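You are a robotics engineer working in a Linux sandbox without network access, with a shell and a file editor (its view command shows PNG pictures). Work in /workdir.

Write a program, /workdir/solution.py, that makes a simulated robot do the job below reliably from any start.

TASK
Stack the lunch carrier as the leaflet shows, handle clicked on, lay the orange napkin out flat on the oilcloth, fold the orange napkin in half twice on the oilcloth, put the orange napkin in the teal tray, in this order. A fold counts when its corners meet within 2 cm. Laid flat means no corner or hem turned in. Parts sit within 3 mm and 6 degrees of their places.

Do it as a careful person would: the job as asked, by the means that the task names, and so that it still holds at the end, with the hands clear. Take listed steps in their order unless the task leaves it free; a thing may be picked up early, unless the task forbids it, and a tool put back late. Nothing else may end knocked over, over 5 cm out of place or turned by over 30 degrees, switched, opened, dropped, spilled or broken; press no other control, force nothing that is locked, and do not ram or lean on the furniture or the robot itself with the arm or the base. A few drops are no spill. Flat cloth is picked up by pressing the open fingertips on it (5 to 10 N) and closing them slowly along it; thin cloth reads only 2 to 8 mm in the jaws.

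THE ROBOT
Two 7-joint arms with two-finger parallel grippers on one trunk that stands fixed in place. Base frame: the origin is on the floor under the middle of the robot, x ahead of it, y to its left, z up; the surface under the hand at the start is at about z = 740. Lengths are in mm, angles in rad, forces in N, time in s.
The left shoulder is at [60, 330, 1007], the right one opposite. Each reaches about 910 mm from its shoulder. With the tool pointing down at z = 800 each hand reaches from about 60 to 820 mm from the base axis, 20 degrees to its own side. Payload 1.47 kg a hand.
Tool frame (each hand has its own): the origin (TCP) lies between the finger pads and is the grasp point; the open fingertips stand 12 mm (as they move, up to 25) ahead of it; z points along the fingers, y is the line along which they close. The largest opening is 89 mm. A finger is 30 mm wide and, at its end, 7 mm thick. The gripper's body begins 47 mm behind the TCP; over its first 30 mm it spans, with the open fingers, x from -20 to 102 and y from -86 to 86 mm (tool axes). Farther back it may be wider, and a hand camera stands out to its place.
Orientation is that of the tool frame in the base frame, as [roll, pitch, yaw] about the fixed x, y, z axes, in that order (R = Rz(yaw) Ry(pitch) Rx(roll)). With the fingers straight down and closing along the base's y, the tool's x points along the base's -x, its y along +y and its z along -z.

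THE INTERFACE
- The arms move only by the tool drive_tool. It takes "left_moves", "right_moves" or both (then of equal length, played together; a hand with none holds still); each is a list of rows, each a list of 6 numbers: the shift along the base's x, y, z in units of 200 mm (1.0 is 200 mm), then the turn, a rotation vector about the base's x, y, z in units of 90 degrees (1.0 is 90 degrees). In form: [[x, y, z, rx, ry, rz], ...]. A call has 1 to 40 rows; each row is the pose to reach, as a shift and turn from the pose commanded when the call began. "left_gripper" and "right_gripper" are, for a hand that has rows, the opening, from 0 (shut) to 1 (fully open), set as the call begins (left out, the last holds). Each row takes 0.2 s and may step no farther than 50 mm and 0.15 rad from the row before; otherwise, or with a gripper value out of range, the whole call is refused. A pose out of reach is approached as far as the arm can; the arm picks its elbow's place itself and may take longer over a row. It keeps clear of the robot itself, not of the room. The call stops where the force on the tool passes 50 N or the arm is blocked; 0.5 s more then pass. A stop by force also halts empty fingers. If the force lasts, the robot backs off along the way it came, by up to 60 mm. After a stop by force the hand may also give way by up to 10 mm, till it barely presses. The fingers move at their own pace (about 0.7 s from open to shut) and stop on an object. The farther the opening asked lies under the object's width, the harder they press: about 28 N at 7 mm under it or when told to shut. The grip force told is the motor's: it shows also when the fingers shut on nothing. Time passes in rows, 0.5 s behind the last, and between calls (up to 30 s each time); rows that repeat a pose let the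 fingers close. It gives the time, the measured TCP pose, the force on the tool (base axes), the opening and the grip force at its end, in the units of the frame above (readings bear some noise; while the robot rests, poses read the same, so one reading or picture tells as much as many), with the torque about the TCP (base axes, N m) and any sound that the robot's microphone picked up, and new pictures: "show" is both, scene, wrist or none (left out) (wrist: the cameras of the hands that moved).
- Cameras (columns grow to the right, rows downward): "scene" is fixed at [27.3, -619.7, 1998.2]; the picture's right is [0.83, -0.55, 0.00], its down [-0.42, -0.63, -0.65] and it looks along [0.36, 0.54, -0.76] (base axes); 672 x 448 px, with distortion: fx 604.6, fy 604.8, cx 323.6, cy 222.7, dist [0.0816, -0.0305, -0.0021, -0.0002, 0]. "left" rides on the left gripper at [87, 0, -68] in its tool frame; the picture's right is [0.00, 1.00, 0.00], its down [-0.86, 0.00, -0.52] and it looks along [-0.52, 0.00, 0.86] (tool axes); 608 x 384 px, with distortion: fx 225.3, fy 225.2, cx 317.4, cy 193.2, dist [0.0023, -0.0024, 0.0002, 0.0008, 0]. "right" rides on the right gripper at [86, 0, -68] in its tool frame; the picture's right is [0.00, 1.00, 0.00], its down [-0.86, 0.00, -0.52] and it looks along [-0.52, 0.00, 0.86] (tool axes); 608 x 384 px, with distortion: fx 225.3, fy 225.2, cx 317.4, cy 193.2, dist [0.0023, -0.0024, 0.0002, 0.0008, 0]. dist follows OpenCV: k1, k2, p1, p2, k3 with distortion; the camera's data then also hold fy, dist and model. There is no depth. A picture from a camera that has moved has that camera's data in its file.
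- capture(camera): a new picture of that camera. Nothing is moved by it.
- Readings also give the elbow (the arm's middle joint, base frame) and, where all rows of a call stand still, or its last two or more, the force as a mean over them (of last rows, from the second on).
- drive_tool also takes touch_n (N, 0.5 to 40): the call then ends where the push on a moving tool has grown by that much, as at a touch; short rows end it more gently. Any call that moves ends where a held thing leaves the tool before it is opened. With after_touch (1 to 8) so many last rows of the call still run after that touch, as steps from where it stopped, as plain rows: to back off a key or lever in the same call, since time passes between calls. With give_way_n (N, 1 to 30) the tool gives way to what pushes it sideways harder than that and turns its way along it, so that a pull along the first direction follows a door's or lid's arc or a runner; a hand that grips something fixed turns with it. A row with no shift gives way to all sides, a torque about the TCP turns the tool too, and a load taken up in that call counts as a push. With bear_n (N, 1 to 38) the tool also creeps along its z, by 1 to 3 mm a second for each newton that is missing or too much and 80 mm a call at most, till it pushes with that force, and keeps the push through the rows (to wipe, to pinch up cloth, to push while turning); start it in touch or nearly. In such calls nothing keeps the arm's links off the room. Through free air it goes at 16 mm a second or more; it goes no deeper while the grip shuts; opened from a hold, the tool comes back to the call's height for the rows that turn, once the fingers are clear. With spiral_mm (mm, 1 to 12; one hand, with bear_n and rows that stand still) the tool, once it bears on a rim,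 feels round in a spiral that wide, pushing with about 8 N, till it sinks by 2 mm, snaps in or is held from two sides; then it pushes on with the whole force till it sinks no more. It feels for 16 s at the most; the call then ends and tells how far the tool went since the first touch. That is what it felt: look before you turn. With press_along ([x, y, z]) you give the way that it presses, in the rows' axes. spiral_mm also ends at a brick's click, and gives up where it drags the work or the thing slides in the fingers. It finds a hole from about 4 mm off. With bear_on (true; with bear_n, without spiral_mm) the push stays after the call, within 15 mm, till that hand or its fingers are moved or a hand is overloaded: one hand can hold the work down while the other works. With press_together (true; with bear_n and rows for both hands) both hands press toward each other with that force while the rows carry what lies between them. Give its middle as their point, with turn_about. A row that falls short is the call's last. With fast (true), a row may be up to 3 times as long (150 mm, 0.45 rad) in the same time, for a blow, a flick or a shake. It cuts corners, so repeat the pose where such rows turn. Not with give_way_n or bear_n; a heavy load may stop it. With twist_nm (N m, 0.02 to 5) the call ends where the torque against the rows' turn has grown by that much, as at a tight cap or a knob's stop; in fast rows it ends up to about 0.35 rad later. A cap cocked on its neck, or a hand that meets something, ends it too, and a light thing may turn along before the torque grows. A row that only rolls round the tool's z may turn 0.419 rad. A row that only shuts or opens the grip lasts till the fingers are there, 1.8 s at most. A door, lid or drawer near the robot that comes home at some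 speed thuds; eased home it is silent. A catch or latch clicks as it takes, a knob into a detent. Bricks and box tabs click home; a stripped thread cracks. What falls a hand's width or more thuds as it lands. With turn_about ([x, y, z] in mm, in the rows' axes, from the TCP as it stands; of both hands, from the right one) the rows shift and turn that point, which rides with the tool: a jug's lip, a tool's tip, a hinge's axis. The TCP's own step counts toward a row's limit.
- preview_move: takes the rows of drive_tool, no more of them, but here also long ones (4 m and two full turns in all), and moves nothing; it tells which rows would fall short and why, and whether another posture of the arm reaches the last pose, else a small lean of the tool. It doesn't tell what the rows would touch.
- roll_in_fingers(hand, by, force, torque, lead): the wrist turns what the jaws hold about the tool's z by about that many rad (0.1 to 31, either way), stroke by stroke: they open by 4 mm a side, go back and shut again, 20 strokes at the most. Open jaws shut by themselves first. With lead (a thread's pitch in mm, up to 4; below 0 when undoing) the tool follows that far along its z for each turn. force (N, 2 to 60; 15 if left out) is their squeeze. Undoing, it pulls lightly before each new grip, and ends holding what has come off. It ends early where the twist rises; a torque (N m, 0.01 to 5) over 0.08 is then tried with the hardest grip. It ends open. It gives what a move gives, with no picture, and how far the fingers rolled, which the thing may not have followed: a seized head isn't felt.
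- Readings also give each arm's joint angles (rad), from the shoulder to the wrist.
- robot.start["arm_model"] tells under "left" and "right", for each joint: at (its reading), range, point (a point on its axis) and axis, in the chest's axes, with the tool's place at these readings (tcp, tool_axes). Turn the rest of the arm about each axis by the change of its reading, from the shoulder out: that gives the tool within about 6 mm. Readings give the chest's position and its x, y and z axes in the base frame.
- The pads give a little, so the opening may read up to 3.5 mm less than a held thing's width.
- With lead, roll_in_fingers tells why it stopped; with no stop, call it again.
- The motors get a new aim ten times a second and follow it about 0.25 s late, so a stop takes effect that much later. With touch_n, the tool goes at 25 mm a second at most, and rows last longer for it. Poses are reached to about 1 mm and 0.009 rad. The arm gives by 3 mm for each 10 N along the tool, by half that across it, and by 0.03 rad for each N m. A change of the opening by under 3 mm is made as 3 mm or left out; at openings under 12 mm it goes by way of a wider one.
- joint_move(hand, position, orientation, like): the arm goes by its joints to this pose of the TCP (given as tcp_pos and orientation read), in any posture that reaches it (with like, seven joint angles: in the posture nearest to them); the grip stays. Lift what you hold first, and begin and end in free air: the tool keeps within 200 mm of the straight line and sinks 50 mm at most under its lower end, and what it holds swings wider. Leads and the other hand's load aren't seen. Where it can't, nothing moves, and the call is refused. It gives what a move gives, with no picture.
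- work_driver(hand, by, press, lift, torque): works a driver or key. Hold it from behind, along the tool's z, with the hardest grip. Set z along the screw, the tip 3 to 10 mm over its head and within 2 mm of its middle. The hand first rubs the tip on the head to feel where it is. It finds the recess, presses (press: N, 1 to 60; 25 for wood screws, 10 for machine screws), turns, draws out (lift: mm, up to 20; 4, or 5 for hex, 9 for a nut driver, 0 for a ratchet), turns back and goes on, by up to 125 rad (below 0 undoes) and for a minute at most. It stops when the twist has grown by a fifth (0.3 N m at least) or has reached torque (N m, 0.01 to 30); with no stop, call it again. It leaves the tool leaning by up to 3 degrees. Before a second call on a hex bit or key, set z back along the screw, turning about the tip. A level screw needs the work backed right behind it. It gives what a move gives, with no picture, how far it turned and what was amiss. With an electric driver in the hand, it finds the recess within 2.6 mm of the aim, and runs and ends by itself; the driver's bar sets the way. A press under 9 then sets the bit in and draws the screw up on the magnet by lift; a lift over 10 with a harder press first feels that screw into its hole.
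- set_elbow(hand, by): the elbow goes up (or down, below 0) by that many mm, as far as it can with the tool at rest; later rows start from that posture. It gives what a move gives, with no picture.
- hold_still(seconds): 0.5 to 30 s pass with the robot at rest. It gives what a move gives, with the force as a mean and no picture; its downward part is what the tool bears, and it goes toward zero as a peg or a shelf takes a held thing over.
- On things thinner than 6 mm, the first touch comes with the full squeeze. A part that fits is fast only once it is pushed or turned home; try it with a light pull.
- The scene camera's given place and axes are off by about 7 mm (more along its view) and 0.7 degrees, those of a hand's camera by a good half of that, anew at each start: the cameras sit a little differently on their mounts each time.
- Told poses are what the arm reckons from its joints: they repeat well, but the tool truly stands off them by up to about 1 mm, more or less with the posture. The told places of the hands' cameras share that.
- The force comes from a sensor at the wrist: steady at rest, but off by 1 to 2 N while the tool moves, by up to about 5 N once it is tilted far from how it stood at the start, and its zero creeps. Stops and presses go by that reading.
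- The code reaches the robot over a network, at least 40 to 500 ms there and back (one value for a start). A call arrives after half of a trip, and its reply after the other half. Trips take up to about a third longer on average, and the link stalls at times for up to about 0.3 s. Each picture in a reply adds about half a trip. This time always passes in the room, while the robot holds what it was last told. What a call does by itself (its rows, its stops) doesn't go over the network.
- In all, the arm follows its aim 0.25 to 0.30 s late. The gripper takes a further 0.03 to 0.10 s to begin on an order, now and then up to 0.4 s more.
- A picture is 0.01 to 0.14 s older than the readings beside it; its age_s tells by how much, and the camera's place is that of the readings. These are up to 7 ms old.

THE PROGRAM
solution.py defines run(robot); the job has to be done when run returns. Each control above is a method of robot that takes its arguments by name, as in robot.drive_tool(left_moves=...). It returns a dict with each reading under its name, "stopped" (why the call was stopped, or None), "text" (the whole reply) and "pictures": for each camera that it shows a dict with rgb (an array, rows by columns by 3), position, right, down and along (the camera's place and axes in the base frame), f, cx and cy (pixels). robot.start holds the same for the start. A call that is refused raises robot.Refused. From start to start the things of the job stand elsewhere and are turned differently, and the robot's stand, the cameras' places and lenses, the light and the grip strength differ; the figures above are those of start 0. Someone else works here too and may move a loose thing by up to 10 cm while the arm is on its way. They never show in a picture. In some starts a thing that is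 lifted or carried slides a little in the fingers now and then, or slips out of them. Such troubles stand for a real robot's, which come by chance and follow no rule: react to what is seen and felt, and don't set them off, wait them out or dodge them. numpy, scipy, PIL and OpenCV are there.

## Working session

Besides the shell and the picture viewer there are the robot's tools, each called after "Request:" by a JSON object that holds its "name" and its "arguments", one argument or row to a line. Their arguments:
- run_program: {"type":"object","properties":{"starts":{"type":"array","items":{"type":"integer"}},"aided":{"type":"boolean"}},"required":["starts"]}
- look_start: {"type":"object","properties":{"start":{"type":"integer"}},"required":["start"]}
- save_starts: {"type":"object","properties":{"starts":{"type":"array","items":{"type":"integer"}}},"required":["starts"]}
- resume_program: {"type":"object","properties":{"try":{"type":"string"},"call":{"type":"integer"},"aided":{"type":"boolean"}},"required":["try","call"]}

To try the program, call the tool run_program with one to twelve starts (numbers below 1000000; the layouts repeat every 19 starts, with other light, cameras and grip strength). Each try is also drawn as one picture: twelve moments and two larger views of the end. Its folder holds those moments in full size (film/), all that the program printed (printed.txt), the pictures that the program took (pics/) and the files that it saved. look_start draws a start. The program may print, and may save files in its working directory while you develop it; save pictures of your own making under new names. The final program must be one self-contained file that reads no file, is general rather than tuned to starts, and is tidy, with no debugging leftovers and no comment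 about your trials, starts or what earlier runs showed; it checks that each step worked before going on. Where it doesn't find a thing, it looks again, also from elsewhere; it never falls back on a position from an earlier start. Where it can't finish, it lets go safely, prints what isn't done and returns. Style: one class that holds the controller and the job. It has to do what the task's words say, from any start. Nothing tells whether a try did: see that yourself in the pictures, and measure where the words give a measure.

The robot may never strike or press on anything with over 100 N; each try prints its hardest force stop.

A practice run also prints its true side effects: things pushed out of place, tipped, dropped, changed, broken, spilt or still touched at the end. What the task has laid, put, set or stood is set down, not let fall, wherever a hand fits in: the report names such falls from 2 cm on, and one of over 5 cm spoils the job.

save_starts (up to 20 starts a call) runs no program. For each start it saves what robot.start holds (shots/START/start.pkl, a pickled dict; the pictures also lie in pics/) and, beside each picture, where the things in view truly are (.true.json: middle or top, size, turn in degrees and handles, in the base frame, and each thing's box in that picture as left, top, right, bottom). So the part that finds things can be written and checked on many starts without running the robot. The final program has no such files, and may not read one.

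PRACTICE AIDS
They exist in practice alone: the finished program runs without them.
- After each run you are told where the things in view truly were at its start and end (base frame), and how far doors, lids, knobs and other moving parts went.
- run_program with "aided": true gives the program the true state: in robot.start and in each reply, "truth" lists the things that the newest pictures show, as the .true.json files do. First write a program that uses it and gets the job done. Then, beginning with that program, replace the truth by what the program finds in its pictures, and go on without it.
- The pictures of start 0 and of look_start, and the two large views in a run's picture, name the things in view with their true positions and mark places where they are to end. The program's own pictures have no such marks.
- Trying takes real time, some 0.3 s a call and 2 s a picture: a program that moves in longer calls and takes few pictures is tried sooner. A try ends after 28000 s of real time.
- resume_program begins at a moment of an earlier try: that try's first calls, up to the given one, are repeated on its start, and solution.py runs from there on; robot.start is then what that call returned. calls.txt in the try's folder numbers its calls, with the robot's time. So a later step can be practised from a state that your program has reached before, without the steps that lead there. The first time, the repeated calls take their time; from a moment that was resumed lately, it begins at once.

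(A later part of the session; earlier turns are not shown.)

```bash
cd /workdir; cat src/60_cloth.py src/70_handling.py
```

```text
    # ---------------------------------------------------------------- seeing the napkin

    def on_oilcloth(self, points, margin=0.0):
        return (abs(apply(inverse(self.oilcloth), points)[..., :2]) < OILCLOTH_HALF - margin).all(-1)

    def cloth_in(self, view, z=TABLE + 2):
        """The napkin in a picture, as a mask over a level, with its outline; None if it isn't there."""
        spots, colours, seen = self.top_view(view, z)
        red, blue, _ = self.tints(colours)
        seen &= spots[..., 0] > TABLE_EDGE - 4
        # This mix of tints is the same on the napkin's orange and on its pale stripes, and lower on the table.
        plaid = 0.39 * np.exp(red) + 0.61 * np.exp(blue)
        wood = seen & (red > 0.08) & (red < 0.36) & (blue > -0.62) & (blue < -0.28)
        if not wood.any():
            return None
        plaid -= np.median(plaid[wood])
        orange = ndimage.binary_opening(seen & (plaid > 0.03) & (plaid < 0.2) & (red > np.median(red[wood]) + 0.21))
        if orange.sum() < 200:
            return None
        apart = 2 * ndimage.distance_transform_edt(~orange)
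        bare = seen & (apart > 20) & self.on_oilcloth(spots, 2)
        nearest = tuple(ndimage.distance_transform_edt(~bare, return_distances=False, return_indices=True))
        ground = np.minimum(ndimage.median_filter(plaid, 9)[nearest], 0) * self.on_oilcloth(spots, 2)
        mask = seen & (apart < 24) & (plaid < 0.25) & (orange | (plaid > (ground + np.median(plaid[orange])) / 2))
        mask = ndimage.binary_opening(ndimage.binary_fill_holes(ndimage.binary_closing(mask)), np.ones((5, 5)))
        for blob in self.blobs(mask, 1000):
            if 0.12 < orange[blob].mean() < 0.8:
                blob = ndimage.binary_fill_holes(ndimage.binary_dilation(blob, mask=plaid > ground / 2 + 0.04))
                border = max(cv2.findContours(blob.astype(np.uint8), cv2.RETR_EXTERNAL, cv2.CHAIN_APPROX_NONE)[0], key=len)
                hidden = ndimage.binary_dilation(blob, iterations=3) & ~seen & (spots[..., 0] > TABLE_EDGE)
                return SimpleNamespace(spots=spots, mask=blob, red=red, whole=not hidden.any(),
                                       outline=spots[border[:, 0, 1], border[:, 0, 0]])
        return None

    def cover(self, cloth, points):
        """How much of each of these points the napkin covers, from 0 to 1."""
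        return self.pick(cloth.mask.astype(np.float32), (points - cloth.spots[0, 0])[..., 1::-1] / 2)

    @staticmethod
    def bends(cloth, reach=36):
        """For each point of the outline: the angle that the cloth fills there, and the way into it."""
        offsets = grid(*[np.arange(-reach, reach + 1, 2)] * 2, 0)
        disc = (norm(offsets) <= reach) & (norm(offsets) > reach / 3)
        cells = tuple(np.round((cloth.outline - cloth.spots[0, 0]) / 2).astype(int).T[:2])
        sums = [cv2.filter2D(cloth.mask.astype(np.float32), -1, disc * weight, borderType=cv2.BORDER_CONSTANT)[cells]
                for weight in (360 / disc.sum(), *np.moveaxis(offsets, -1, 0))]
        return sums[0], unit(np.column_stack(sums[1:]))

    @staticmethod
    def squares(cloth):
        """The plaid's orange squares that show about whole, as (middle, heading of a side, area)."""
        def blur(values, sigma):
            return ndimage.gaussian_filter(values * cloth.mask, sigma)

        rise = cloth.red - blur(cloth.red, 9) / np.maximum(blur(1.0, 9), 1e-3)
        along_x, along_y = np.gradient(cloth.red)
        grain = blur((along_x + 1j * along_y) ** 4 / (along_x ** 2 + along_y ** 2 + 1e-4), 4)
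        labels, count = ndimage.label(ndimage.binary_opening(cloth.mask & (rise > 0), np.ones((3, 3))))
        found = []
        for label in range(1, count + 1):
            own = labels == label
            points, angle = cloth.spots[own], np.degrees(np.angle(grain[own].sum())) / 4
            sides = np.sqrt(12) * (points @ turn(UP, angle)).std(0)[:2]
            if 14 < sides.min() and sides.max() < 34 and 4 * len(points) > 330:
                found.append((points.mean(0), angle, 4.0 * len(points)))
        return found

    def facets(self, cloth):
        """Stretches of unbroken plaid, the largest first: each maps (column, row) to a square."""
        left, facets = sorted(self.squares(cloth), key=lambda square: abs(square[2] - SQUARE ** 2)), []
        while left:
            facet, queue = {(0, 0): left.pop(0)}, [(0, 0)]
            for i, k in queue:
                middle, angle, _ = facet[i, k]
                for quarter, key in enumerate(((i + 1, k), (i, k + 1), (i - 1, k), (i, k - 1))):
                    for n, (other, own, area) in enumerate(left):
                        change = wrap(own - angle, 90)
                        along, across = ((other - middle) @ turn(UP, angle + change / 2 + 90 * quarter))[:2]
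                        if key not in facet and abs(change) < 20 and 24 < along < 47 and abs(across) < 9:
                            facet[key] = other, angle + change, area
                            queue.append(key)
                            del left[n]
                            break
            facets.append(facet)
        return sorted(facets, key=len, reverse=True)

    def margin(self, cloth, square, quarter):
        """How far a straight edge of the napkin runs from a square's middle on one side; nan if none is near."""
        out, side = turn(UP, square[1] + 90 * quarter).T[:2]
        depths = self.cover(cloth, square[0] + grid(np.arange(0.5, 40), (-8, 0, 8), 0) @ [out, side, UP]).sum(0)
        return depths.mean() if np.ptp(depths) < 6 and 10 < depths.mean() < 30 else np.nan

    def follow(self, cloth, point, along, inward):
        """The point up to which the napkin's edge runs on straight from a point of it."""
        line = point + np.arange(0, 240, 3)[:, None] * along
        straight = (self.cover(cloth, line + 8 * inward) > 0.5) & (self.cover(cloth, line - 10 * inward) < 0.5)
        return line[max(int(np.cumprod(straight).sum()), 1) - 1] + 1.5 * along

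    def hems(self, cloth):
        """The edges of the napkin that run along its plaid; a fold may look like one.

        Each has points with the cloth to their left, their distances from the first one, the share of it that has
        a hem's margin, and how many of its ends are corners.
        """
        hems = []
        for facet, quarter in product(self.facets(cloth), range(4)):
            rows = {}
            for key, square in facet.items():
                margin = self.margin(cloth, square, quarter)
                if margin > 0:
                    out = toward(square[1] + 90 * quarter)
                    rows.setdefault(key[quarter % 2], []).append((square[0] + margin * out, out, margin))
            for row in (row for row in rows.values() if len(row) > 1):
                along = np.cross(UP, unit(sum(out for _, out, _ in row)))
                points = np.array(sorted((point for point, _, _ in row), key=lambda point: point @ along))
                ends = []
                for near, sense in ((points[:3][::-1], 1), (points[-3:], -1)):
                    way = unit(near[-1] - near[0])
                    ends.append(self.follow(cloth, near[-1], way, sense * np.cross(way, UP)))
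                points = np.vstack([ends[0], points, ends[1]])
                marks = np.r_[0, np.cumsum(norm(np.diff(points, axis=0)))]
                true = (abs(vec(*(margin for _, _, margin in row))[:, None] - HEM_MARGINS) < 3.5).sum(0).max()
                hems.append(SimpleNamespace(points=points, marks=marks, along=along, true=min(true * PLAID_PITCH / marks[-1], 1)))
        for hem in hems:
            hem.corners = [any(abs(hem.along @ other.along) < 0.4 and norm(hem.points[end] - other.points[-1 - end]) < 36
                               for other in hems) for end in (0, -1)]
        return hems

    def sheet(self, cloth):
        """The napkin as a whole sheet, if all of its plaid shows; else None.

        It has the squares' middles, the margins of its last and first row and column, and its flaw: by how much
        its worst hem, corner or pair of squares falls short.
        """
        facet = next(iter(self.facets(cloth)), {})
        if len(facet) != SQUARES ** 2 or (np.ptp(list(facet), axis=0) != SQUARES - 1).any():
            return None
        keys = np.array(sorted(facet)).reshape(SQUARES, SQUARES, 2)
        middles = np.array([[facet[tuple(key)][0] for key in row] for row in keys])
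        seen = np.nan_to_num([[self.margin(cloth, facet[tuple(key)], quarter) for key in side]
                              for quarter, side in enumerate((keys[-1], keys[:, -1], keys[0], keys[:, 0]))])
        margins = HEM_MARGINS[(np.median(seen, 1) > np.roll(np.median(seen, 1), 2)).astype(int)]
        flaws = [(margins[:, None] - seen).max()]
        flaws += [PLAID_PITCH - norm(np.diff(middles, axis=axis)).min() - 2 for axis in (0, 1)]
        for quarter in range(4):
            block = np.rot90(middles, -quarter)[-2:, -2:]
            outs = unit(block[1, 1] - block[(0, 1), (1, 0)])
            corner = block[1, 1] + margins[[quarter, (quarter + 1) % 4]] @ outs
            flaws.append(38 - self.cover(cloth, corner - np.outer(np.arange(-9.5, 40), unit(outs.sum(0)))).sum())
        return SimpleNamespace(middles=middles, margins=margins, flaw=max(flaws))

    # ---------------------------------------------------------------- planning how to lay cloth

    def obstacles(self):
        """The posts of the carrier, and of the tray's rim."""
        sides = [box_corners(np.linspace(-1, 1, 16), (-1, 1), [0]) @ turn(UP, angle) for angle in (0, 90)]
        rim = apply(self.tray, (TRAY_HALF - 3) * np.vstack(sides))
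        return np.vstack([self.posts(), [(x, y, 4, TABLE + TRAY_HEIGHT) for x, y, _ in rim]])

    def links(self, hand, pose, rise=0.0):
        """Points along the middle of an arm, from the gripper's body to near the elbow.

        Rise is how far the forearm goes from the lowest (0) to the highest (1) that it can be.
        """
        wrist = self.wrist(hand, pose)
        back = SHOULDER[hand] - wrist
        bend = np.arccos(min((FOREARM ** 2 + back @ back - (ARM_LENGTH - FOREARM) ** 2) / (2 * FOREARM * norm(back)), 1))
        forearm = turn(np.cross(back, UP), rise * np.degrees(bend)) @ unit(back)
        bulge = WRIST_BULGE * np.sign(SHOULDER[hand][1]) * unit(np.cross(back, pose[1][:, 2]))
        return np.vstack([pose[0] - np.outer((150, 200, TOOL_LENGTH), pose[1][:, 2]),
                          wrist + np.outer(range(0, 300, 40), forearm), wrist + bulge + np.outer((0, 45, 90, 130), forearm)])

    def is_clear(self, hand, pose, gap, posts):
        """Whether an arm can take a pose, and then stays off the posts, and its camera off the table."""
        near = posts[norm(posts[:, :2] - pose[0][:2]) < 260]
        return (self.spare_reach(hand, pose) > 8 and self.spare_twist(hand, pose) > 14 and self.wrist(hand, pose)[0] > 190
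                and apply(pose, (103, 0, -47))[2] > TABLE + 22 and self.room(self.links(hand, pose), posts) > 54
                and (not len(near) or self.clearance(pose, gap, near) > 6))

    def are_apart(self, left, right, gap):
        """Whether the two arms stay off each other at these poses."""
        if norm(self.links(LEFT, left, 1)[:, None] - self.links(RIGHT, right)).min() < 130:
            return False
        boxes, points = self.hand_model(gap)
        own = np.vstack([apply(chain(inverse(a), b), points) for a, b in ((left, right), (right, left))])[:, None]
        return norm(own - np.clip(own, boxes.min(-1), boxes.max(-1))).min() > 20

    @staticmethod
    def tilt(pose):
        """The way that a tool's top leans, as long as the sine of the lean."""
        return at_height(-pose[1][:, 2], 0)

    def stance(self, hand, aim, posts, wish=0, other=None):
        """The pose for an aim whose tilt is nearest to a wished one; None if there is none.

        An aim has a point for the fingertips, the camera's yaw, the place along the fingertips' edge that holds the
        cloth (None: their lowest), and a slide if the fingers are to open or close on the table there.
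        """
        rubbing = aim.slide is not None
        sides = aim.yaw + np.arange(0, 360, 180 if rubbing else 30)
        tilts = [0 * X] + [np.sin(np.radians(lean)) * toward(side) for lean in range(5, 46, 5) for side in sides]
        gap, upright = (aim.opening + 6) * rubbing, facing(aim.yaw)
        for tilt in sorted(tilts, key=lambda tilt: norm(tilt - wish)):
            rotation = turn(np.cross(UP, tilt), np.degrees(np.arcsin(norm(tilt)))) @ upright
            edge = self.low_edge(rotation) if aim.edge is None else aim.edge
            pose = (aim.point - at_height(edge * rotation[:, 0], -FINGER_HALF_WIDTH * abs(rotation[2, 0]))
                    - self.tip_length(0) * rotation[:, 2], rotation)
            if (self.is_clear(hand, pose, gap, posts) and (not other or self.are_apart(pose, other, gap))
                    and (not rubbing or self.is_clear(hand, shifted(pose, aim.slide), gap, posts))):
                return pose
        return None

    @staticmethod
    def low_edge(rotation):
        """Where along its x the fingertips of a tool touch the table first."""
        return -FINGER_HALF_WIDTH * np.clip(4 * rotation[2, 0], -1, 1)

    def stances(self, aims, posts, wishes):
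        """A stance for each hand that has an aim, tilted as nearly as may be as wished; None if there are none."""
        def misfit(poses):
            return max(norm(self.tilt(pose) - wishes[hand]) for hand, pose in poses.items())

        alone = {hand: self.stance(hand, aim, posts, wishes[hand]) for hand, aim in aims.items()}
        if len(aims) == 1 or not all(alone.values()):
            return alone if all(alone.values()) else None
        options, away = [], unit(aims[RIGHT].point - aims[LEFT].point) - Y
        for share in (0, 0.1, 0.25, 0.5):
            right = self.stance(RIGHT, aims[RIGHT], posts, self.tilt(alone[RIGHT]) + share * unit(away))
            left = self.stance(LEFT, aims[LEFT], posts, wishes[LEFT], right)
            options += [{LEFT: left, RIGHT: right}] if left else []
            if left and misfit({LEFT: left}) < misfit({RIGHT: right}) + 0.1:
                break
        return min(options, key=misfit, default=None)

    @staticmethod
    def lay_paths(end, way, drop):
        """Paths for the fingertips, from where the napkin hangs free to just short of their end.

        With no heading to lay it toward, it is let down before the table and drawn over the edge, which keeps it taut.
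        """
        top = drop + HEADROOM
        if way is None:
            brink = vec(TABLE_EDGE - 60, end[1], TABLE + 25)
            return [[*np.linspace(at_height(brink, TABLE + top), brink, 3), *np.linspace(brink, end + (-20, 0, 14), 5)[1:]]]
        return [[end - (20 + (1 - along) * (drop * (1 + spare / 3) - 20)) * toward(way)
                 + (top - (along + spare * (down - along)) * (top - 16)) * UP for along, down in LAY_PATH]
                for spare in (1, 0.6, 0.2)]

    def plan_lay(self, grips, end, way, drop, span=0.0, swing=0.0, ironing=True):
        """Poses to pinch the napkin, hang it up and lay it down toward a heading; None if there are none.

        The fingertips end so far apart (span) round a place (end), and the napkin hangs down from them by drop.
        A single hand turns by swing on the way; two hands turn till they stand side by side.
        Ironing is to open the fingers on the cloth at the end, which strokes the pinches out.
        """
        posts, first = self.obstacles(), np.mean([grip.held for grip in grips.values()], 0)
        if RIGHT in grips:
            swing = wrap(90 - heading(grips[LEFT].held - first))
        offsets = {LEFT: span / 2 * Y, RIGHT: -span / 2 * Y}
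        back = {hand: ironing * turn(UP, swing) @ (grip.point - grip.held) for hand, grip in grips.items()}

        def aims(middle, share=1, slides=None):
            return {hand: SimpleNamespace(point=middle + turn(UP, (share - 1) * swing) @ offsets[hand], edge=edges[hand],
                                          yaw=yaws[hand] + share * swing, slide=slides and slides[hand],
                                          opening=PINCH_GAP) for hand in grips}

        def between(start, stop, route):
            """Stances for steps of (middle, share of the swing), which tilt over from one stance to another."""
            found = []
            for step, share in zip(route, np.linspace(0, 1, len(route))):
                found.append(self.stances(aims(*step), posts, {
                    hand: (1 - share) * self.tilt(start[hand]) + share * self.tilt(stop[hand]) for hand in grips}))
                if not found[-1]:
                    return None
            return found

        for yaws, pinch in self.pinch_options(grips, posts):
            edges = {hand: self.low_edge(pose[1]) for hand, pose in pinch.items()}
            rest = None
            for path in self.lay_paths(end, way, drop):
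                rise = [(first + (path[0] - first) * (share, share, min(0.5 + 2 * share, 1)), share)
                        for share in np.linspace(0, 1, 3 + int(abs(swing) / 30))]
                fall = [(point, 1) for point in path]
                twists = [[(aim.yaw - heading(aim.point - SHOULDER[hand])) % 360 for hand, aim in aims(*step).items()]
                          for step in rise + fall]
                if abs(np.diff(twists, axis=0)).max() > 180:
                    continue
                rest = rest or self.stances(aims(end + 5 * UP, slides=back), posts,
                                            {hand: self.tilt(pinch[hand]) / 2 for hand in grips})
                if not rest:
                    break
                hang = self.stances(aims(path[0]), posts, {hand: self.tilt(rest[hand]) / 2 for hand in grips})
                lay = hang and between(hang, rest, fall)
                lift = lay and between(pinch, hang, rise)
                if lift:
                    return SimpleNamespace(grips=grips, pinch=pinch, lift=lift, lay=lay[1:], rest=rest, back=ironing and back, stretch=0,
                                           end=end, middle=end - min(drop / 2, 140) * toward(way or 0),
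                                           pace=dict(step=30) if way is None else dict(step=145, fast=True))
        return None

    def pinch_options(self, grips, posts):
        """The ways to turn the cameras for some pinches, as (yaws, stances); those that lean least come first."""
        options = []
        for sides in product((90, -90), repeat=len(grips)):
            yaws = {hand: grips[hand].angle + side for hand, side in zip(grips, sides)}
            pinch = self.stances({hand: SimpleNamespace(point=grip.point, yaw=yaws[hand], edge=None, slide=grip.held - grip.point,
                                                        opening=grip.opening)
                                  for hand, grip in grips.items()}, posts, dict.fromkeys(grips, 0))
            options += [(yaws, pinch)] if pinch else []
        return sorted(options, key=lambda option: sum(norm(self.tilt(pose)) for pose in option[1].values()))

    # ---------------------------------------------------------------- handling cloth

    def follow_steps(self, steps, **options):
        """Lead the hands through a list of stances; returns whether they got to the last."""
        stopped = self.move_both({hand: [step[hand] for step in steps] for hand in steps[0]}, **options)
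        return not stopped and all(self.error(hand, pose) < 25 for hand, pose in steps[-1].items())

    def raised(self, poses, rises):
        return [{hand: self.within_reach(hand, shifted(pose, rise * UP)) for hand, pose in poses.items()} for rise in rises]

    def touch_down(self, poses, opening):
        """Bring the open fingertips down on the cloth, side by side."""
        steps = self.raised(poses, (240, 180, 120, 70, 22))
        for hand in sorted(poses):
            self.travel(hand, steps[0][hand], steps[0][hand][0][2], gap=opening)
        if not self.follow_steps(steps[1:], step=35, rest=1):
            raise RuntimeError("the hands can't get down to the napkin")
        for hand, pose in poses.items():
            self.move(hand, shifted(pose, -8 * UP), touch_n=3, step=10)

    def rub(self, slides, start, stop, force):
        """Press the fingertips on the table and take them slowly from one opening to another, while the hands slide."""
        def press(gap, share, rows):
            return self.drive(**{hand + "_moves": [[*(share * slide / 200), 0, 0, 0]] * rows for hand, slide in slides.items()},
                              **{hand + "_gripper": gap / FULL_GAP for hand in slides}, bear_n=force, press_along=[0, 0, -1])

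        for rows in (2, 5, 5, 5):
            if press(start, 0, rows):
                raise RuntimeError("the fingertips can't press on the napkin")
            if min(self.force(hand)[2] for hand in slides) > 0.6 * force:
                break
        gaps = np.linspace(start, stop, round(abs(stop - start) / 13) + 1)[1:]
        for gap in gaps:
            press(gap, 1 / len(gaps), 2)

    def release(self, hands, opening):
        """Open the fingers on the cloth and lift them off."""
        poses = {hand: self.pose(hand) for hand in hands}
        self.follow_steps([poses], gaps=dict.fromkeys(hands, opening + 4), rest=1)
        self.follow_steps(self.raised(poses, np.linspace(0, max(SAFE_HEIGHT - poses[LEFT][0][2], 0), 6)[1:]))

    def draw_taut(self, plan):
        """Move the left hand aside till the hanging napkin pulls, and keep it so far out for the rest of a plan."""
        start = self.pose(LEFT)
        self.shift(LEFT, plan.stretch * Y, touch_n=3, step=15)
        gain = (self.pose(LEFT)[0] - start[0]) * Y - 10 * Y
        self.move(LEFT, shifted(start, gain))
        for step in plan.lay + [plan.rest]:
            step[LEFT] = shifted(step[LEFT], gain)

    def lay(self, plan):
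        """Carry out a plan: pinch the napkin, hang it up, lay it down, smooth the pinches out and let go."""
        slides = {hand: grip.held - grip.point for hand, grip in plan.grips.items()}
        opening = plan.grips[LEFT].opening
        if RIGHT not in plan.grips:
            self.clear_for(LEFT)
        try:
            self.touch_down(plan.pinch, opening)
            self.rub(slides, opening, 0, 6 if opening == PINCH_GAP else 8)
            missed = [grip.point for hand, grip in plan.grips.items() if not 1.5 < self.gap(hand) < 30]
            self.misses = missed and self.misses + missed
            if missed:
                self.rub({hand: -slide for hand, slide in slides.items()}, 0, opening + 2, 3)
                raise RuntimeError("the fingers didn't get a good hold of the napkin")
            hung = self.follow_steps(plan.lift, step=35, rest=8)
            if hung and plan.stretch:
                self.draw_taut(plan)
            laid = hung and self.follow_steps(plan.lay, rest=1, **plan.pace)
            if not self.follow_steps([plan.rest], step=12 if laid else 30, rest=1) or not laid:
                raise RuntimeError("the napkin couldn't be laid down as planned")
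            opening = PINCH_GAP
            if plan.back:
                self.rub(plan.back, 0, opening + 2, 3)
        finally:
            self.release(plan.grips, opening)
```

```bash
cd /workdir; cat src/80_napkin.py src/90_run.py; cat build.py dev.py sub.py
```

```text
    # ---------------------------------------------------------------- finding the napkin and the tray

    def look_down(self, target, height=1075):
        """A picture from the left hand, straight above a place."""
        self.clear_for(LEFT)
        return self.look_at(LEFT, at_height(target, TABLE) - (height - 670) / 3 * X, height, facing(180, 17), gap=0)

    def find_tray(self):
        for x, y in ((150, 300), (0, 400), (150, 100), (-50, 200)):
            spots, colours, seen = self.top_view(self.look_down(self.oilcloth[0] + (x, y, 0)), TABLE + TRAY_HEIGHT)
            red, blue, _ = self.tints(colours)
            for blob in self.blobs(seen & (red < -0.45) & (abs(blue) < 0.25), 6000):
                middle, size, angle = cv2.minAreaRect(spots[blob][:, :2].astype(np.float32))
                if abs(np.subtract(size, 2 * TRAY_HALF)).max() < 14:
                    self.tray = vec(*middle, TABLE), turn(UP, wrap(angle, 90))
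                    return
        raise RuntimeError("the tray wasn't found")

    def see_napkin(self):
        """Look at the whole napkin from above."""
        places = [self.oilcloth[0] + (x, y, 0) for x, y in ((-80, 300), (-20, 20), (-100, 450), (-100, -200))]
        for target in ([] if self.napkin is None else [self.napkin]) + places:
            for height in (1100, 1110, 1150):
                cloth = self.cloth_in(self.look_down(target, height))
                if not cloth:
                    break
                target = self.napkin = (cloth.outline.min(0) + cloth.outline.max(0)) / 2
                if cloth.whole or height == 1150:
                    return cloth
        raise RuntimeError("the napkin wasn't found")

    # ---------------------------------------------------------------- spreading the napkin

    @staticmethod
    def grip(point, closing, opening=PINCH_GAP, sliding=True):
        """A pinch at a point; a hand that slides along its closing direction keeps the finger on that side in place."""
        point = at_height(point, TABLE)
        return SimpleNamespace(point=point, angle=heading(closing), opening=opening,
                               held=point + sliding * opening / 2 * unit(closing))

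    def is_sound(self, cloth, grip):
        """Whether both fingers would come down on cloth, and not where a pinch has just failed."""
        return (grip.point[0] > TABLE_EDGE + 28 and all(norm(grip.point - miss) > 12 for miss in self.misses)
                and self.cover(cloth, grip.point + np.outer((-23, 0, 23), toward(grip.angle))).min() > 0.5)

    def hem_grip(self, hem, mark, slant):
        """A pinch so far along a hem that closes across it (slant 0), or along it (90) or against it (-90)."""
        before, point, after = (vec(*(np.interp(mark + k, hem.marks, values) for values in hem.points.T)) for k in (-30, 0, 30))
        inward = np.cross(UP, unit(after - before))
        grip = self.grip(point + (13 if slant else 27) * inward, turn(UP, -slant) @ inward)
        grip.mark, grip.depth = mark + (grip.held - grip.point) @ unit(after - before), (grip.held - point) @ inward
        return grip

    def tip_grips(self, cloth):
        """Pinches at the points where the napkin's outline stands out, the sharpest first."""
        angles, inward = self.bends(cloth)
        tips = np.nonzero((angles == ndimage.minimum_filter(angles, 15, mode="wrap")) & (angles < 175))[0]
        options = [[self.grip(cloth.outline[k] + depth * inward[k], inward[k]) for depth in (30, 48)]
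                   for k in tips[np.argsort(angles[tips])]]
        return [grip for grips in options for grip in [grip for grip in grips if self.is_sound(cloth, grip)][:1]]

    def hem_holds(self, cloth):
        """Pairs of pinches on a hem, the most promising first.

        Sense is 1 if the napkin keeps its side up when it is laid away from the robot, and -1 if toward it.
        """
        holds = []
        for hem in self.hems(cloth):
            length, sense = hem.marks[-1], 1 if abs(wrap(heading(hem.along) - 52)) < 83 else -1
            merit = 60 * hem.true + 30 * sense + 40 * self.chance.random()
            if self.last_held is not None and norm(hem.points.mean(0) - self.last_held) < 70:
                merit -= 60
            for a, b, slant_a, slant_b in product(*2 * [(27, 42, 70, 105, 140)], *2 * [(0, 90)]):
                if length - a - b > 95 + (slant_a + slant_b) / 3:
                    grips = self.hem_grip(hem, a, slant_a), self.hem_grip(hem, length - b, -slant_b)
                    corners = hem.corners[0] and a < 50, hem.corners[1] and b < 50
                    if all(self.is_sound(cloth, grip) for grip in grips):
                        holds.append(SimpleNamespace(
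                            merit=merit + (length - a - b) * (0.5 + hem.true / 2) + 50 * sum(corners) + (slant_a + slant_b) / 3,
                            grips=dict(zip((RIGHT, LEFT), grips[::sense])), corners=corners[::sense], sense=sense,
                            kind=f"hem{sense:+d} {length:.0f}/{hem.true:.1f} {a},{b} {slant_a},{slant_b} c{sum(corners)}"))
        return sorted(holds, key=lambda hold: -hold.merit)

    def beside_carrier(self, x, room, limits):
        """A place so far ahead of the oilcloth's middle and so far left of the carrier, within limits on either side."""
        posts = self.posts()
        return self.oilcloth[0] + (x, np.clip((posts[:, 1] + posts[:, 2]).max() + room - self.oilcloth[0][1], *limits), 0)

    def plan_hem_lay(self, hold):
        """Plan a lay by two pinches on a hem that leaves the napkin in the middle of the oilcloth."""
        right, left = hold.grips[RIGHT], hold.grips[LEFT]
        span, depth = abs(left.mark - right.mark) - 2, (left.depth + right.depth) / 2
        spare = 0 if all(hold.corners) else max(NAPKIN - 100 - span, 0) / 2
        for middle in (self.beside_carrier(-20, 205, (0, 28)), self.beside_carrier(-30, 225, (0, 28))):
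            aside = max(spare * (hold.corners[1] - hold.corners[0]), span / 2 - 115) if spare else 0
            plan = self.plan_lay(hold.grips, middle + (hold.sense * (NAPKIN / 2 - depth), min(aside, 40), 0),
                                 (None if self.by_edge else 0) if hold.sense > 0 else 180, NAPKIN - depth + 2 * min(spare, 20), span)
            if plan:
                return plan
        return None

    def plan_tip_lay(self, grips):
        """Plan a lay by any two pinches, which are drawn apart while the napkin hangs."""
        span = norm(grips[0].held - grips[1].held)
        for right, left in sorted((grips, grips[::-1]), key=lambda pair: norm(pair[0].point - SHOULDER[RIGHT])):
            plan = abs(wrap(heading(left.point - right.point) - 70)) < 100 and self.plan_lay(
                {RIGHT: right, LEFT: left}, self.oilcloth[0] + (70, span / 2 - 115, 0), None if self.by_edge else 0, 280, span)
            if plan:
                plan.stretch = max(330 - span, 0)
                return plan
        return None

    def spreading_plans(self, cloth):
        """Ways to open the napkin further, the most promising first; None stands for one that can't be done."""
        posts, tips = self.obstacles(), self.tip_grips(cloth)

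        @lru_cache(None)
        def right_can(x, y, angle):
            return bool(self.pinch_options({RIGHT: self.grip((x, y), toward(angle))}, posts))

        if self.stalls < 3:
            holds = (hold for hold in self.hem_holds(cloth) if hold.merit > 150)
            for hold in islice((hold for hold in holds if right_can(*hold.grips[RIGHT].point[:2], hold.grips[RIGHT].angle)), 20):
                self.kind = hold.kind
                yield self.plan_hem_lay(hold)
            for grips in sorted(combinations(tips, 2), key=lambda pair: 60 * self.chance.random() - norm(pair[0].held - pair[1].held)):
                if 130 < norm(grips[0].held - grips[1].held) < 320 and any(right_can(*grip.point[:2], grip.angle) for grip in grips):
                    self.kind = f"pair {norm(grips[0].held - grips[1].held):.0f}"
                    yield self.plan_tip_lay(grips)
        self.stalls, self.widest = 0, 0
        depths = ndimage.distance_transform_edt(cloth.mask)
        middle = cloth.spots[np.unravel_index(depths.argmax(), depths.shape)]
        for grip in tips[:max(3 - len(self.misses), 0)] + [self.grip(middle, toward(180 * self.chance.random()))] + tips:
            self.kind = "single"
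            yield self.plan_lay({LEFT: grip}, self.oilcloth[0] + (-90, -100, 0), -90, 390)

    def open_further(self, cloth):
        """Hang the napkin up and lay it down once."""
        share = 4 * cloth.mask.sum() / NAPKIN ** 2
        self.stalls = 0 if share > min(self.widest + 0.04, 0.75) else self.stalls + 1
        self.widest = max(self.widest, share)
        self.lay_by(self.spreading_plans(cloth))

    def lay_by(self, plans):
        """Carry out the first of some plans that can be done."""
        plan = next(filter(None, plans), None)
        if not plan:
            raise RuntimeError("the hands can't get at the napkin")
        self.lay(plan)
        self.napkin, self.last_held = plan.middle, plan.end

    # ---------------------------------------------------------------- folding the napkin

    def fold_first(self, sheet):
        """Lift the flat napkin by the ends of its middle line, and lay it down double."""
        lines = []
        for axis in (0, 1):
            share = 0.5 + (sheet.margins[axis] - sheet.margins[axis + 2]) / 2 / PLAID_PITCH
            line = (1 - share) * sheet.middles.take(3, axis) + share * sheet.middles.take(4, axis)
            lines.append([line[0] + sheet.margins[3 - axis] * unit(line[0] - line[2]),
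                          line[-1] + sheet.margins[1 - axis] * unit(line[-1] - line[-3])])
        right, left = sorted(max(lines, key=lambda ends: abs(ends[0] - ends[1])[1]), key=lambda end: end[1])
        along = unit(left - right)
        plans = (self.plan_lay({RIGHT: self.grip(right + inset * along, np.cross(UP, along), sliding=False),
                                LEFT: self.grip(left - inset * along, np.cross(UP, along), sliding=False)},
                               self.beside_carrier(x, 215, (0, 25)), None, NAPKIN / 2, norm(left - right) - 2 * inset - 2,
                               ironing=False)
                 for inset in (22, 40, 60) for x in (30, -20))
        self.lay_by(plans)

    def fold_second(self, corners):
        """Lift the half-folded napkin by its middle, near the fold so that both layers come, and lay it down double."""
        middles = (corners + np.roll(corners, -1, 0)) / 2
        right, left = sorted(max((middles[::2], middles[1::2]), key=lambda ends: norm(ends[0] - ends[1])), key=lambda end: end[1])
        along = unit(left - right)
        grip = self.grip(corners.mean(0) + self.aside * np.cross(along, UP), along, self.wide, False)
        self.lay_by(self.plan_lay({LEFT: grip}, self.oilcloth[0] + (40, y, 0), None, 190, swing=-heading(along), ironing=False)
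                    for y in (20, 50))

    @staticmethod
    def corners(cloth):
        """The corners of the four-sided figure that fits the napkin's outline, anticlockwise."""
        points = cloth.outline[:, :2]
        corners = cv2.boxPoints(cv2.minAreaRect(points.astype(np.float32)))
        for _ in range(3):
            lines = []
            for a, b in zip(corners, np.roll(corners, -1, 0)):
                along, across = ((points - a) @ turn(UP, heading(b - a))[:2, :2]).T
                own = points[(abs(along / norm(b - a) - 0.5) < 0.42) & (abs(across) < 30)]
                vx, vy, x, y = cv2.fitLine(own.astype(np.float32), cv2.DIST_HUBER, 0, 0.01, 0.01).ravel()
                lines.append((-vy, vx, vy * x - vx * y))
            crossings = np.cross(np.roll(lines, 1, 0), lines)
            corners = crossings[:, :2] / crossings[:, 2:]
        return np.column_stack([corners, np.full(4, TABLE)])

    def put_in_tray(self, corners):
        """Carry the folded napkin by its four corners together, and lay it along a diagonal of the tray."""
        corner = max(corners, key=lambda corner: corner @ toward(150))
        inward = unit(corners.mean(0) - corner)
        grip = self.grip(corner + (self.tray_gap / 2 - 6) * inward, inward, self.tray_gap)
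        ways = heading(self.tray[1][:, 0]) + vec(135, 225, -45, 45)
        plan = next(filter(None, (self.plan_lay({LEFT: grip}, self.tray[0] + (NAPKIN / 8 ** 0.5 - self.tray_gap + 6) * toward(way) + TRAY_FLOOR * UP,
                                   way, 170, swing=wrap(way - heading(-inward)), ironing=False) for way in ways)), None)
        if plan and self.tray_slow:
            plan.pace = dict(step=25)
        self.lay_by([plan])

    # ---------------------------------------------------------------- the job

    def attempt(self, step):
        """Run a step and return its result; after trouble, say so and return None."""
        try:
            return step()
        except (RuntimeError, self.robot.Refused) as trouble:
            print("Trouble:", trouble)
            return None

    def achieve(self, lack, step, done, tries=5):
        """Repeat a step till a check shows that it worked; lack says what isn't done otherwise."""
        for _ in range(tries):
            self.attempt(step)
            self.free_hands()
            if self.attempt(done):
                return
        raise RuntimeError(lack)

    def free_hands(self):
        for hand in 2 * list(OTHER):
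            if self.held[hand]:
                self.attempt(lambda: self.put_back(hand))
import glob,sys,pickle,base64
s=''.join(open(f).read() for f in sorted(glob.glob('src/*.py')))
open('job.py','w').write(s)
mem='MEM=None\n'
if len(sys.argv)>2:
    run,n=sys.argv[2],int(sys.argv[3]); sh=pickle.load(open(f'runs/{run}/shot_{n:03d}.pkl','rb'))
    mem='MEM=%r\n'%base64.b64encode(pickle.dumps((sh['memory'],sh['state'])))
    t=sh['state']['time_s']; print([l.strip() for l in open(f'runs/{run}/calls.txt') if 'capture' in l and 0<=float(l.split()[1])-t<3], sh['who'])
if len(sys.argv)>1: s+='\n'+open('dev.py').read()+mem+open(sys.argv[1]).read()
open('solution.py','w').write(s)

# ======================================================== development hooks
import pickle, time, traceback
np.set_printoptions(precision=1, suppress=True, linewidth=170)
class Dev(LunchJob):
    count = 0
    def __init__(self, robot):
        super().__init__(robot); self.logf = open('log.txt', 'w'); self.T = {}; self.calls = 0; self.tag = ''
        self.note_truth(robot.start)
        if MEM:
            import base64
            m, st = pickle.loads(base64.b64decode(MEM)); vars(self).update(m); self.state = {**st, **robot.start}; self.count = 0
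    def note_truth(self, r):
        self.T.update({t['name']: t for t in r.get('truth') or []})
    def log(self, *a):
        print(f"[{self.state['time_s']:.0f}]", *a, file=self.logf, flush=True)
    def memory(self):
        return {k: v for k, v in vars(self).items() if k not in ('robot', 'state', 'logf')}
    def look(self, hand):
        r = self.robot.capture(camera=hand); self.note_truth(r); pic = r['pictures'][hand]
        who = '/'.join(f.name for f in traceback.extract_stack()[-4:-1])
        pickle.dump(dict(pic=pic, hand=hand, who=who, memory=self.memory(), truth=r.get('truth'), state={k: v for k, v in self.state.items() if k not in ('pictures', 'text', 'truth')}), open(f'shot_{self.count:03d}.pkl', 'wb'))
        self.log(f'LOOK {self.count:03d}', hand, who); self.count += 1
        return self.make_view(hand, pic)
    def scene(self):
        r = self.robot.capture(camera='scene'); self.note_truth(r); return r
    def drive(self, **a):
        s = super().drive(**a); t = self.state
        who = '/'.join([f.name for f in traceback.extract_stack()[:-1] if f.name not in ('move', 'move_both', 'go', 'drive')][-2:])
        for h in (LEFT, RIGHT):
            if h + '_moves' in a:
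                self.log(who, h[0], len(a[h + '_moves']), self.pose(h)[0], 'F', self.force(h), 'gap', self.gap(h), {k: v for k, v in a.items() if not k.endswith(('moves', 'gripper'))} or '', 'STOP ' + s.split('hand):')[-1][:60] if s else '', 'j', np.array(t[h + '_joint angles']))
        extra = [l for l in t['text'].splitlines() if not l.startswith(('time_s', 'left_', 'right_', 'chest', 'left joints allow', 'right joints allow', 'stopped in row'))]
        if extra: self.log('   text:', ' | '.join(extra)[:400])
        return s
    def gauge(self, hand, views, freedom=IN_PINCH):
        h = self.held[hand]; old = h.pose
        try: super().gauge(hand, views, freedom)
        finally:
            d = chain(inverse(old), h.pose); self.log('   gauge', h.name, d[0], np.degrees(Rotation.from_matrix(d[1]).as_rotvec()), 'support %.2f' % self.support(views, chain(self.pose(hand), h.pose), SHAPES[h.name], 2))
    def spot(self, name, view):
        ok = super().spot(name, view); p = self.parts.get(name)
        self.log('   spot', name, ok, *((p[0], '%.1f' % heading(p[1][:, 0]), p[1][:, 2]) if ok else ()))
        return ok
    def tell(self, *names):
        for n in names:
            t = self.T.get(n); print(n, t and (t.get('centre'), t.get('yaw'), t.get('tilt'), t.get('foot_top_z')))
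    def track(self, name, view, *a):
        ok = super().track(name, view, *a); p = self.parts[name]; v = self.past_load(view); o = self.shape_of(name)
        self.log('   track', name, ok, p[0], '%.1f' % heading(p[1][:, 0]), 'support %.2f seen %d/%d' % (self.support([v], p, o), self.trace(v, p, o)[3].sum(), len(o.edges)))
        return ok
    def guard(self, *steps):
        try:
            for step in steps: step()
        except RuntimeError as e:
            print('FAIL', e); self.log('FAIL', e)
    def nap(self, tag='', hand=None, say=True):
        if hand: self.look(hand)
        else: self.scene()
        t = self.T['orange napkin']; c = np.array(t['own_corners'])
        line = f"{tag} {c.astype(int).tolist()} open {t['lies_open']} top {t['top_z']:.0f} gaps {self.gap(LEFT)} {self.gap(RIGHT)}".replace(', ', ',')
        self.log('NAP', line)
        if say: print(line)
        return c
    def cheat(self):
        self.scene(); self.oilcloth = vec(*self.T['oilcloth']['top']), np.eye(3)
    def props(self):
        """obstacles from the truth, as if the carrier were finished"""
        self.scene()
        for n, t in ((CARRIER, 'lunch carrier'), (RED, 'red lunch pot'), (YELLOW, 'yellow lunch pot')):
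            self.parts[n] = at_height(self.T[t]['centre'], TABLE), turn(UP, self.T[t]['yaw'] + 180)
        self.stack = [CARRIER, RED, YELLOW, LID, HANDLE, SPOON]
    note = ''; kind = ''
    def rub(self, slides, start, stop, force):
        super().rub(slides, start, stop, force)
        if stop == 0: self.note += ''.join(f" {h[0]}{self.gap(h)}/{np.degrees(np.arcsin(norm(self.tilt(self.pose(h))))):.0f}" for h in slides)
    def record(self, tag):
        self.scene(); t = self.T['orange napkin']; c = np.array(t['own_corners'])
        self.log('REC', tag, '|', self.kind, '|', self.note, '| open', t['lies_open'], 'top %.0f' % t['top_z'], 'sides', norm(c - np.roll(c, -1, 0)).astype(int).tolist(), '| shot', self.count)
    def attempt(self, step):
        try: return step()
        except (RuntimeError, self.robot.Refused) as e:
            self.note += ' !' + str(e)[:60]; self.log('TROUBLE', e)
            if self.loud: print('Trouble', e)
    loud = True
    def gaps_between(self, tag):
        self.scene(); t = self.T['orange napkin']; c = np.array(t['own_corners'])
        d = sorted(int(norm(a - b)) for a, b in combinations(c, 2))
        line = f"{tag} {self.note} d {d} top {t['top_z']:.0f} open {t['lies_open']} {(c - self.oilcloth[0]).astype(int).tolist()}".replace(', ', ',')
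        self.log('FOLD', line); self.note = ''; return line
def sub(p,a,b):
    p='/workdir/src/'+p; s=open(p).read(); assert s.count(a)==1,(p,s.count(a),a); open(p,'w').write(s.replace(a,b))
def method(p,name,new):
    """replace a whole method (with its decorator kept)"""
    import re
    p='/workdir/src/'+p; s=open(p).read(); i=s.index(f'    def {name}(')
    m=re.search(r'\n\n(    (def |@|# --)|\Z)|\n\Z',s[i:]); j=i+m.start()
    open(p,'w').write(s[:i]+new.strip('\n')+s[j:])
```

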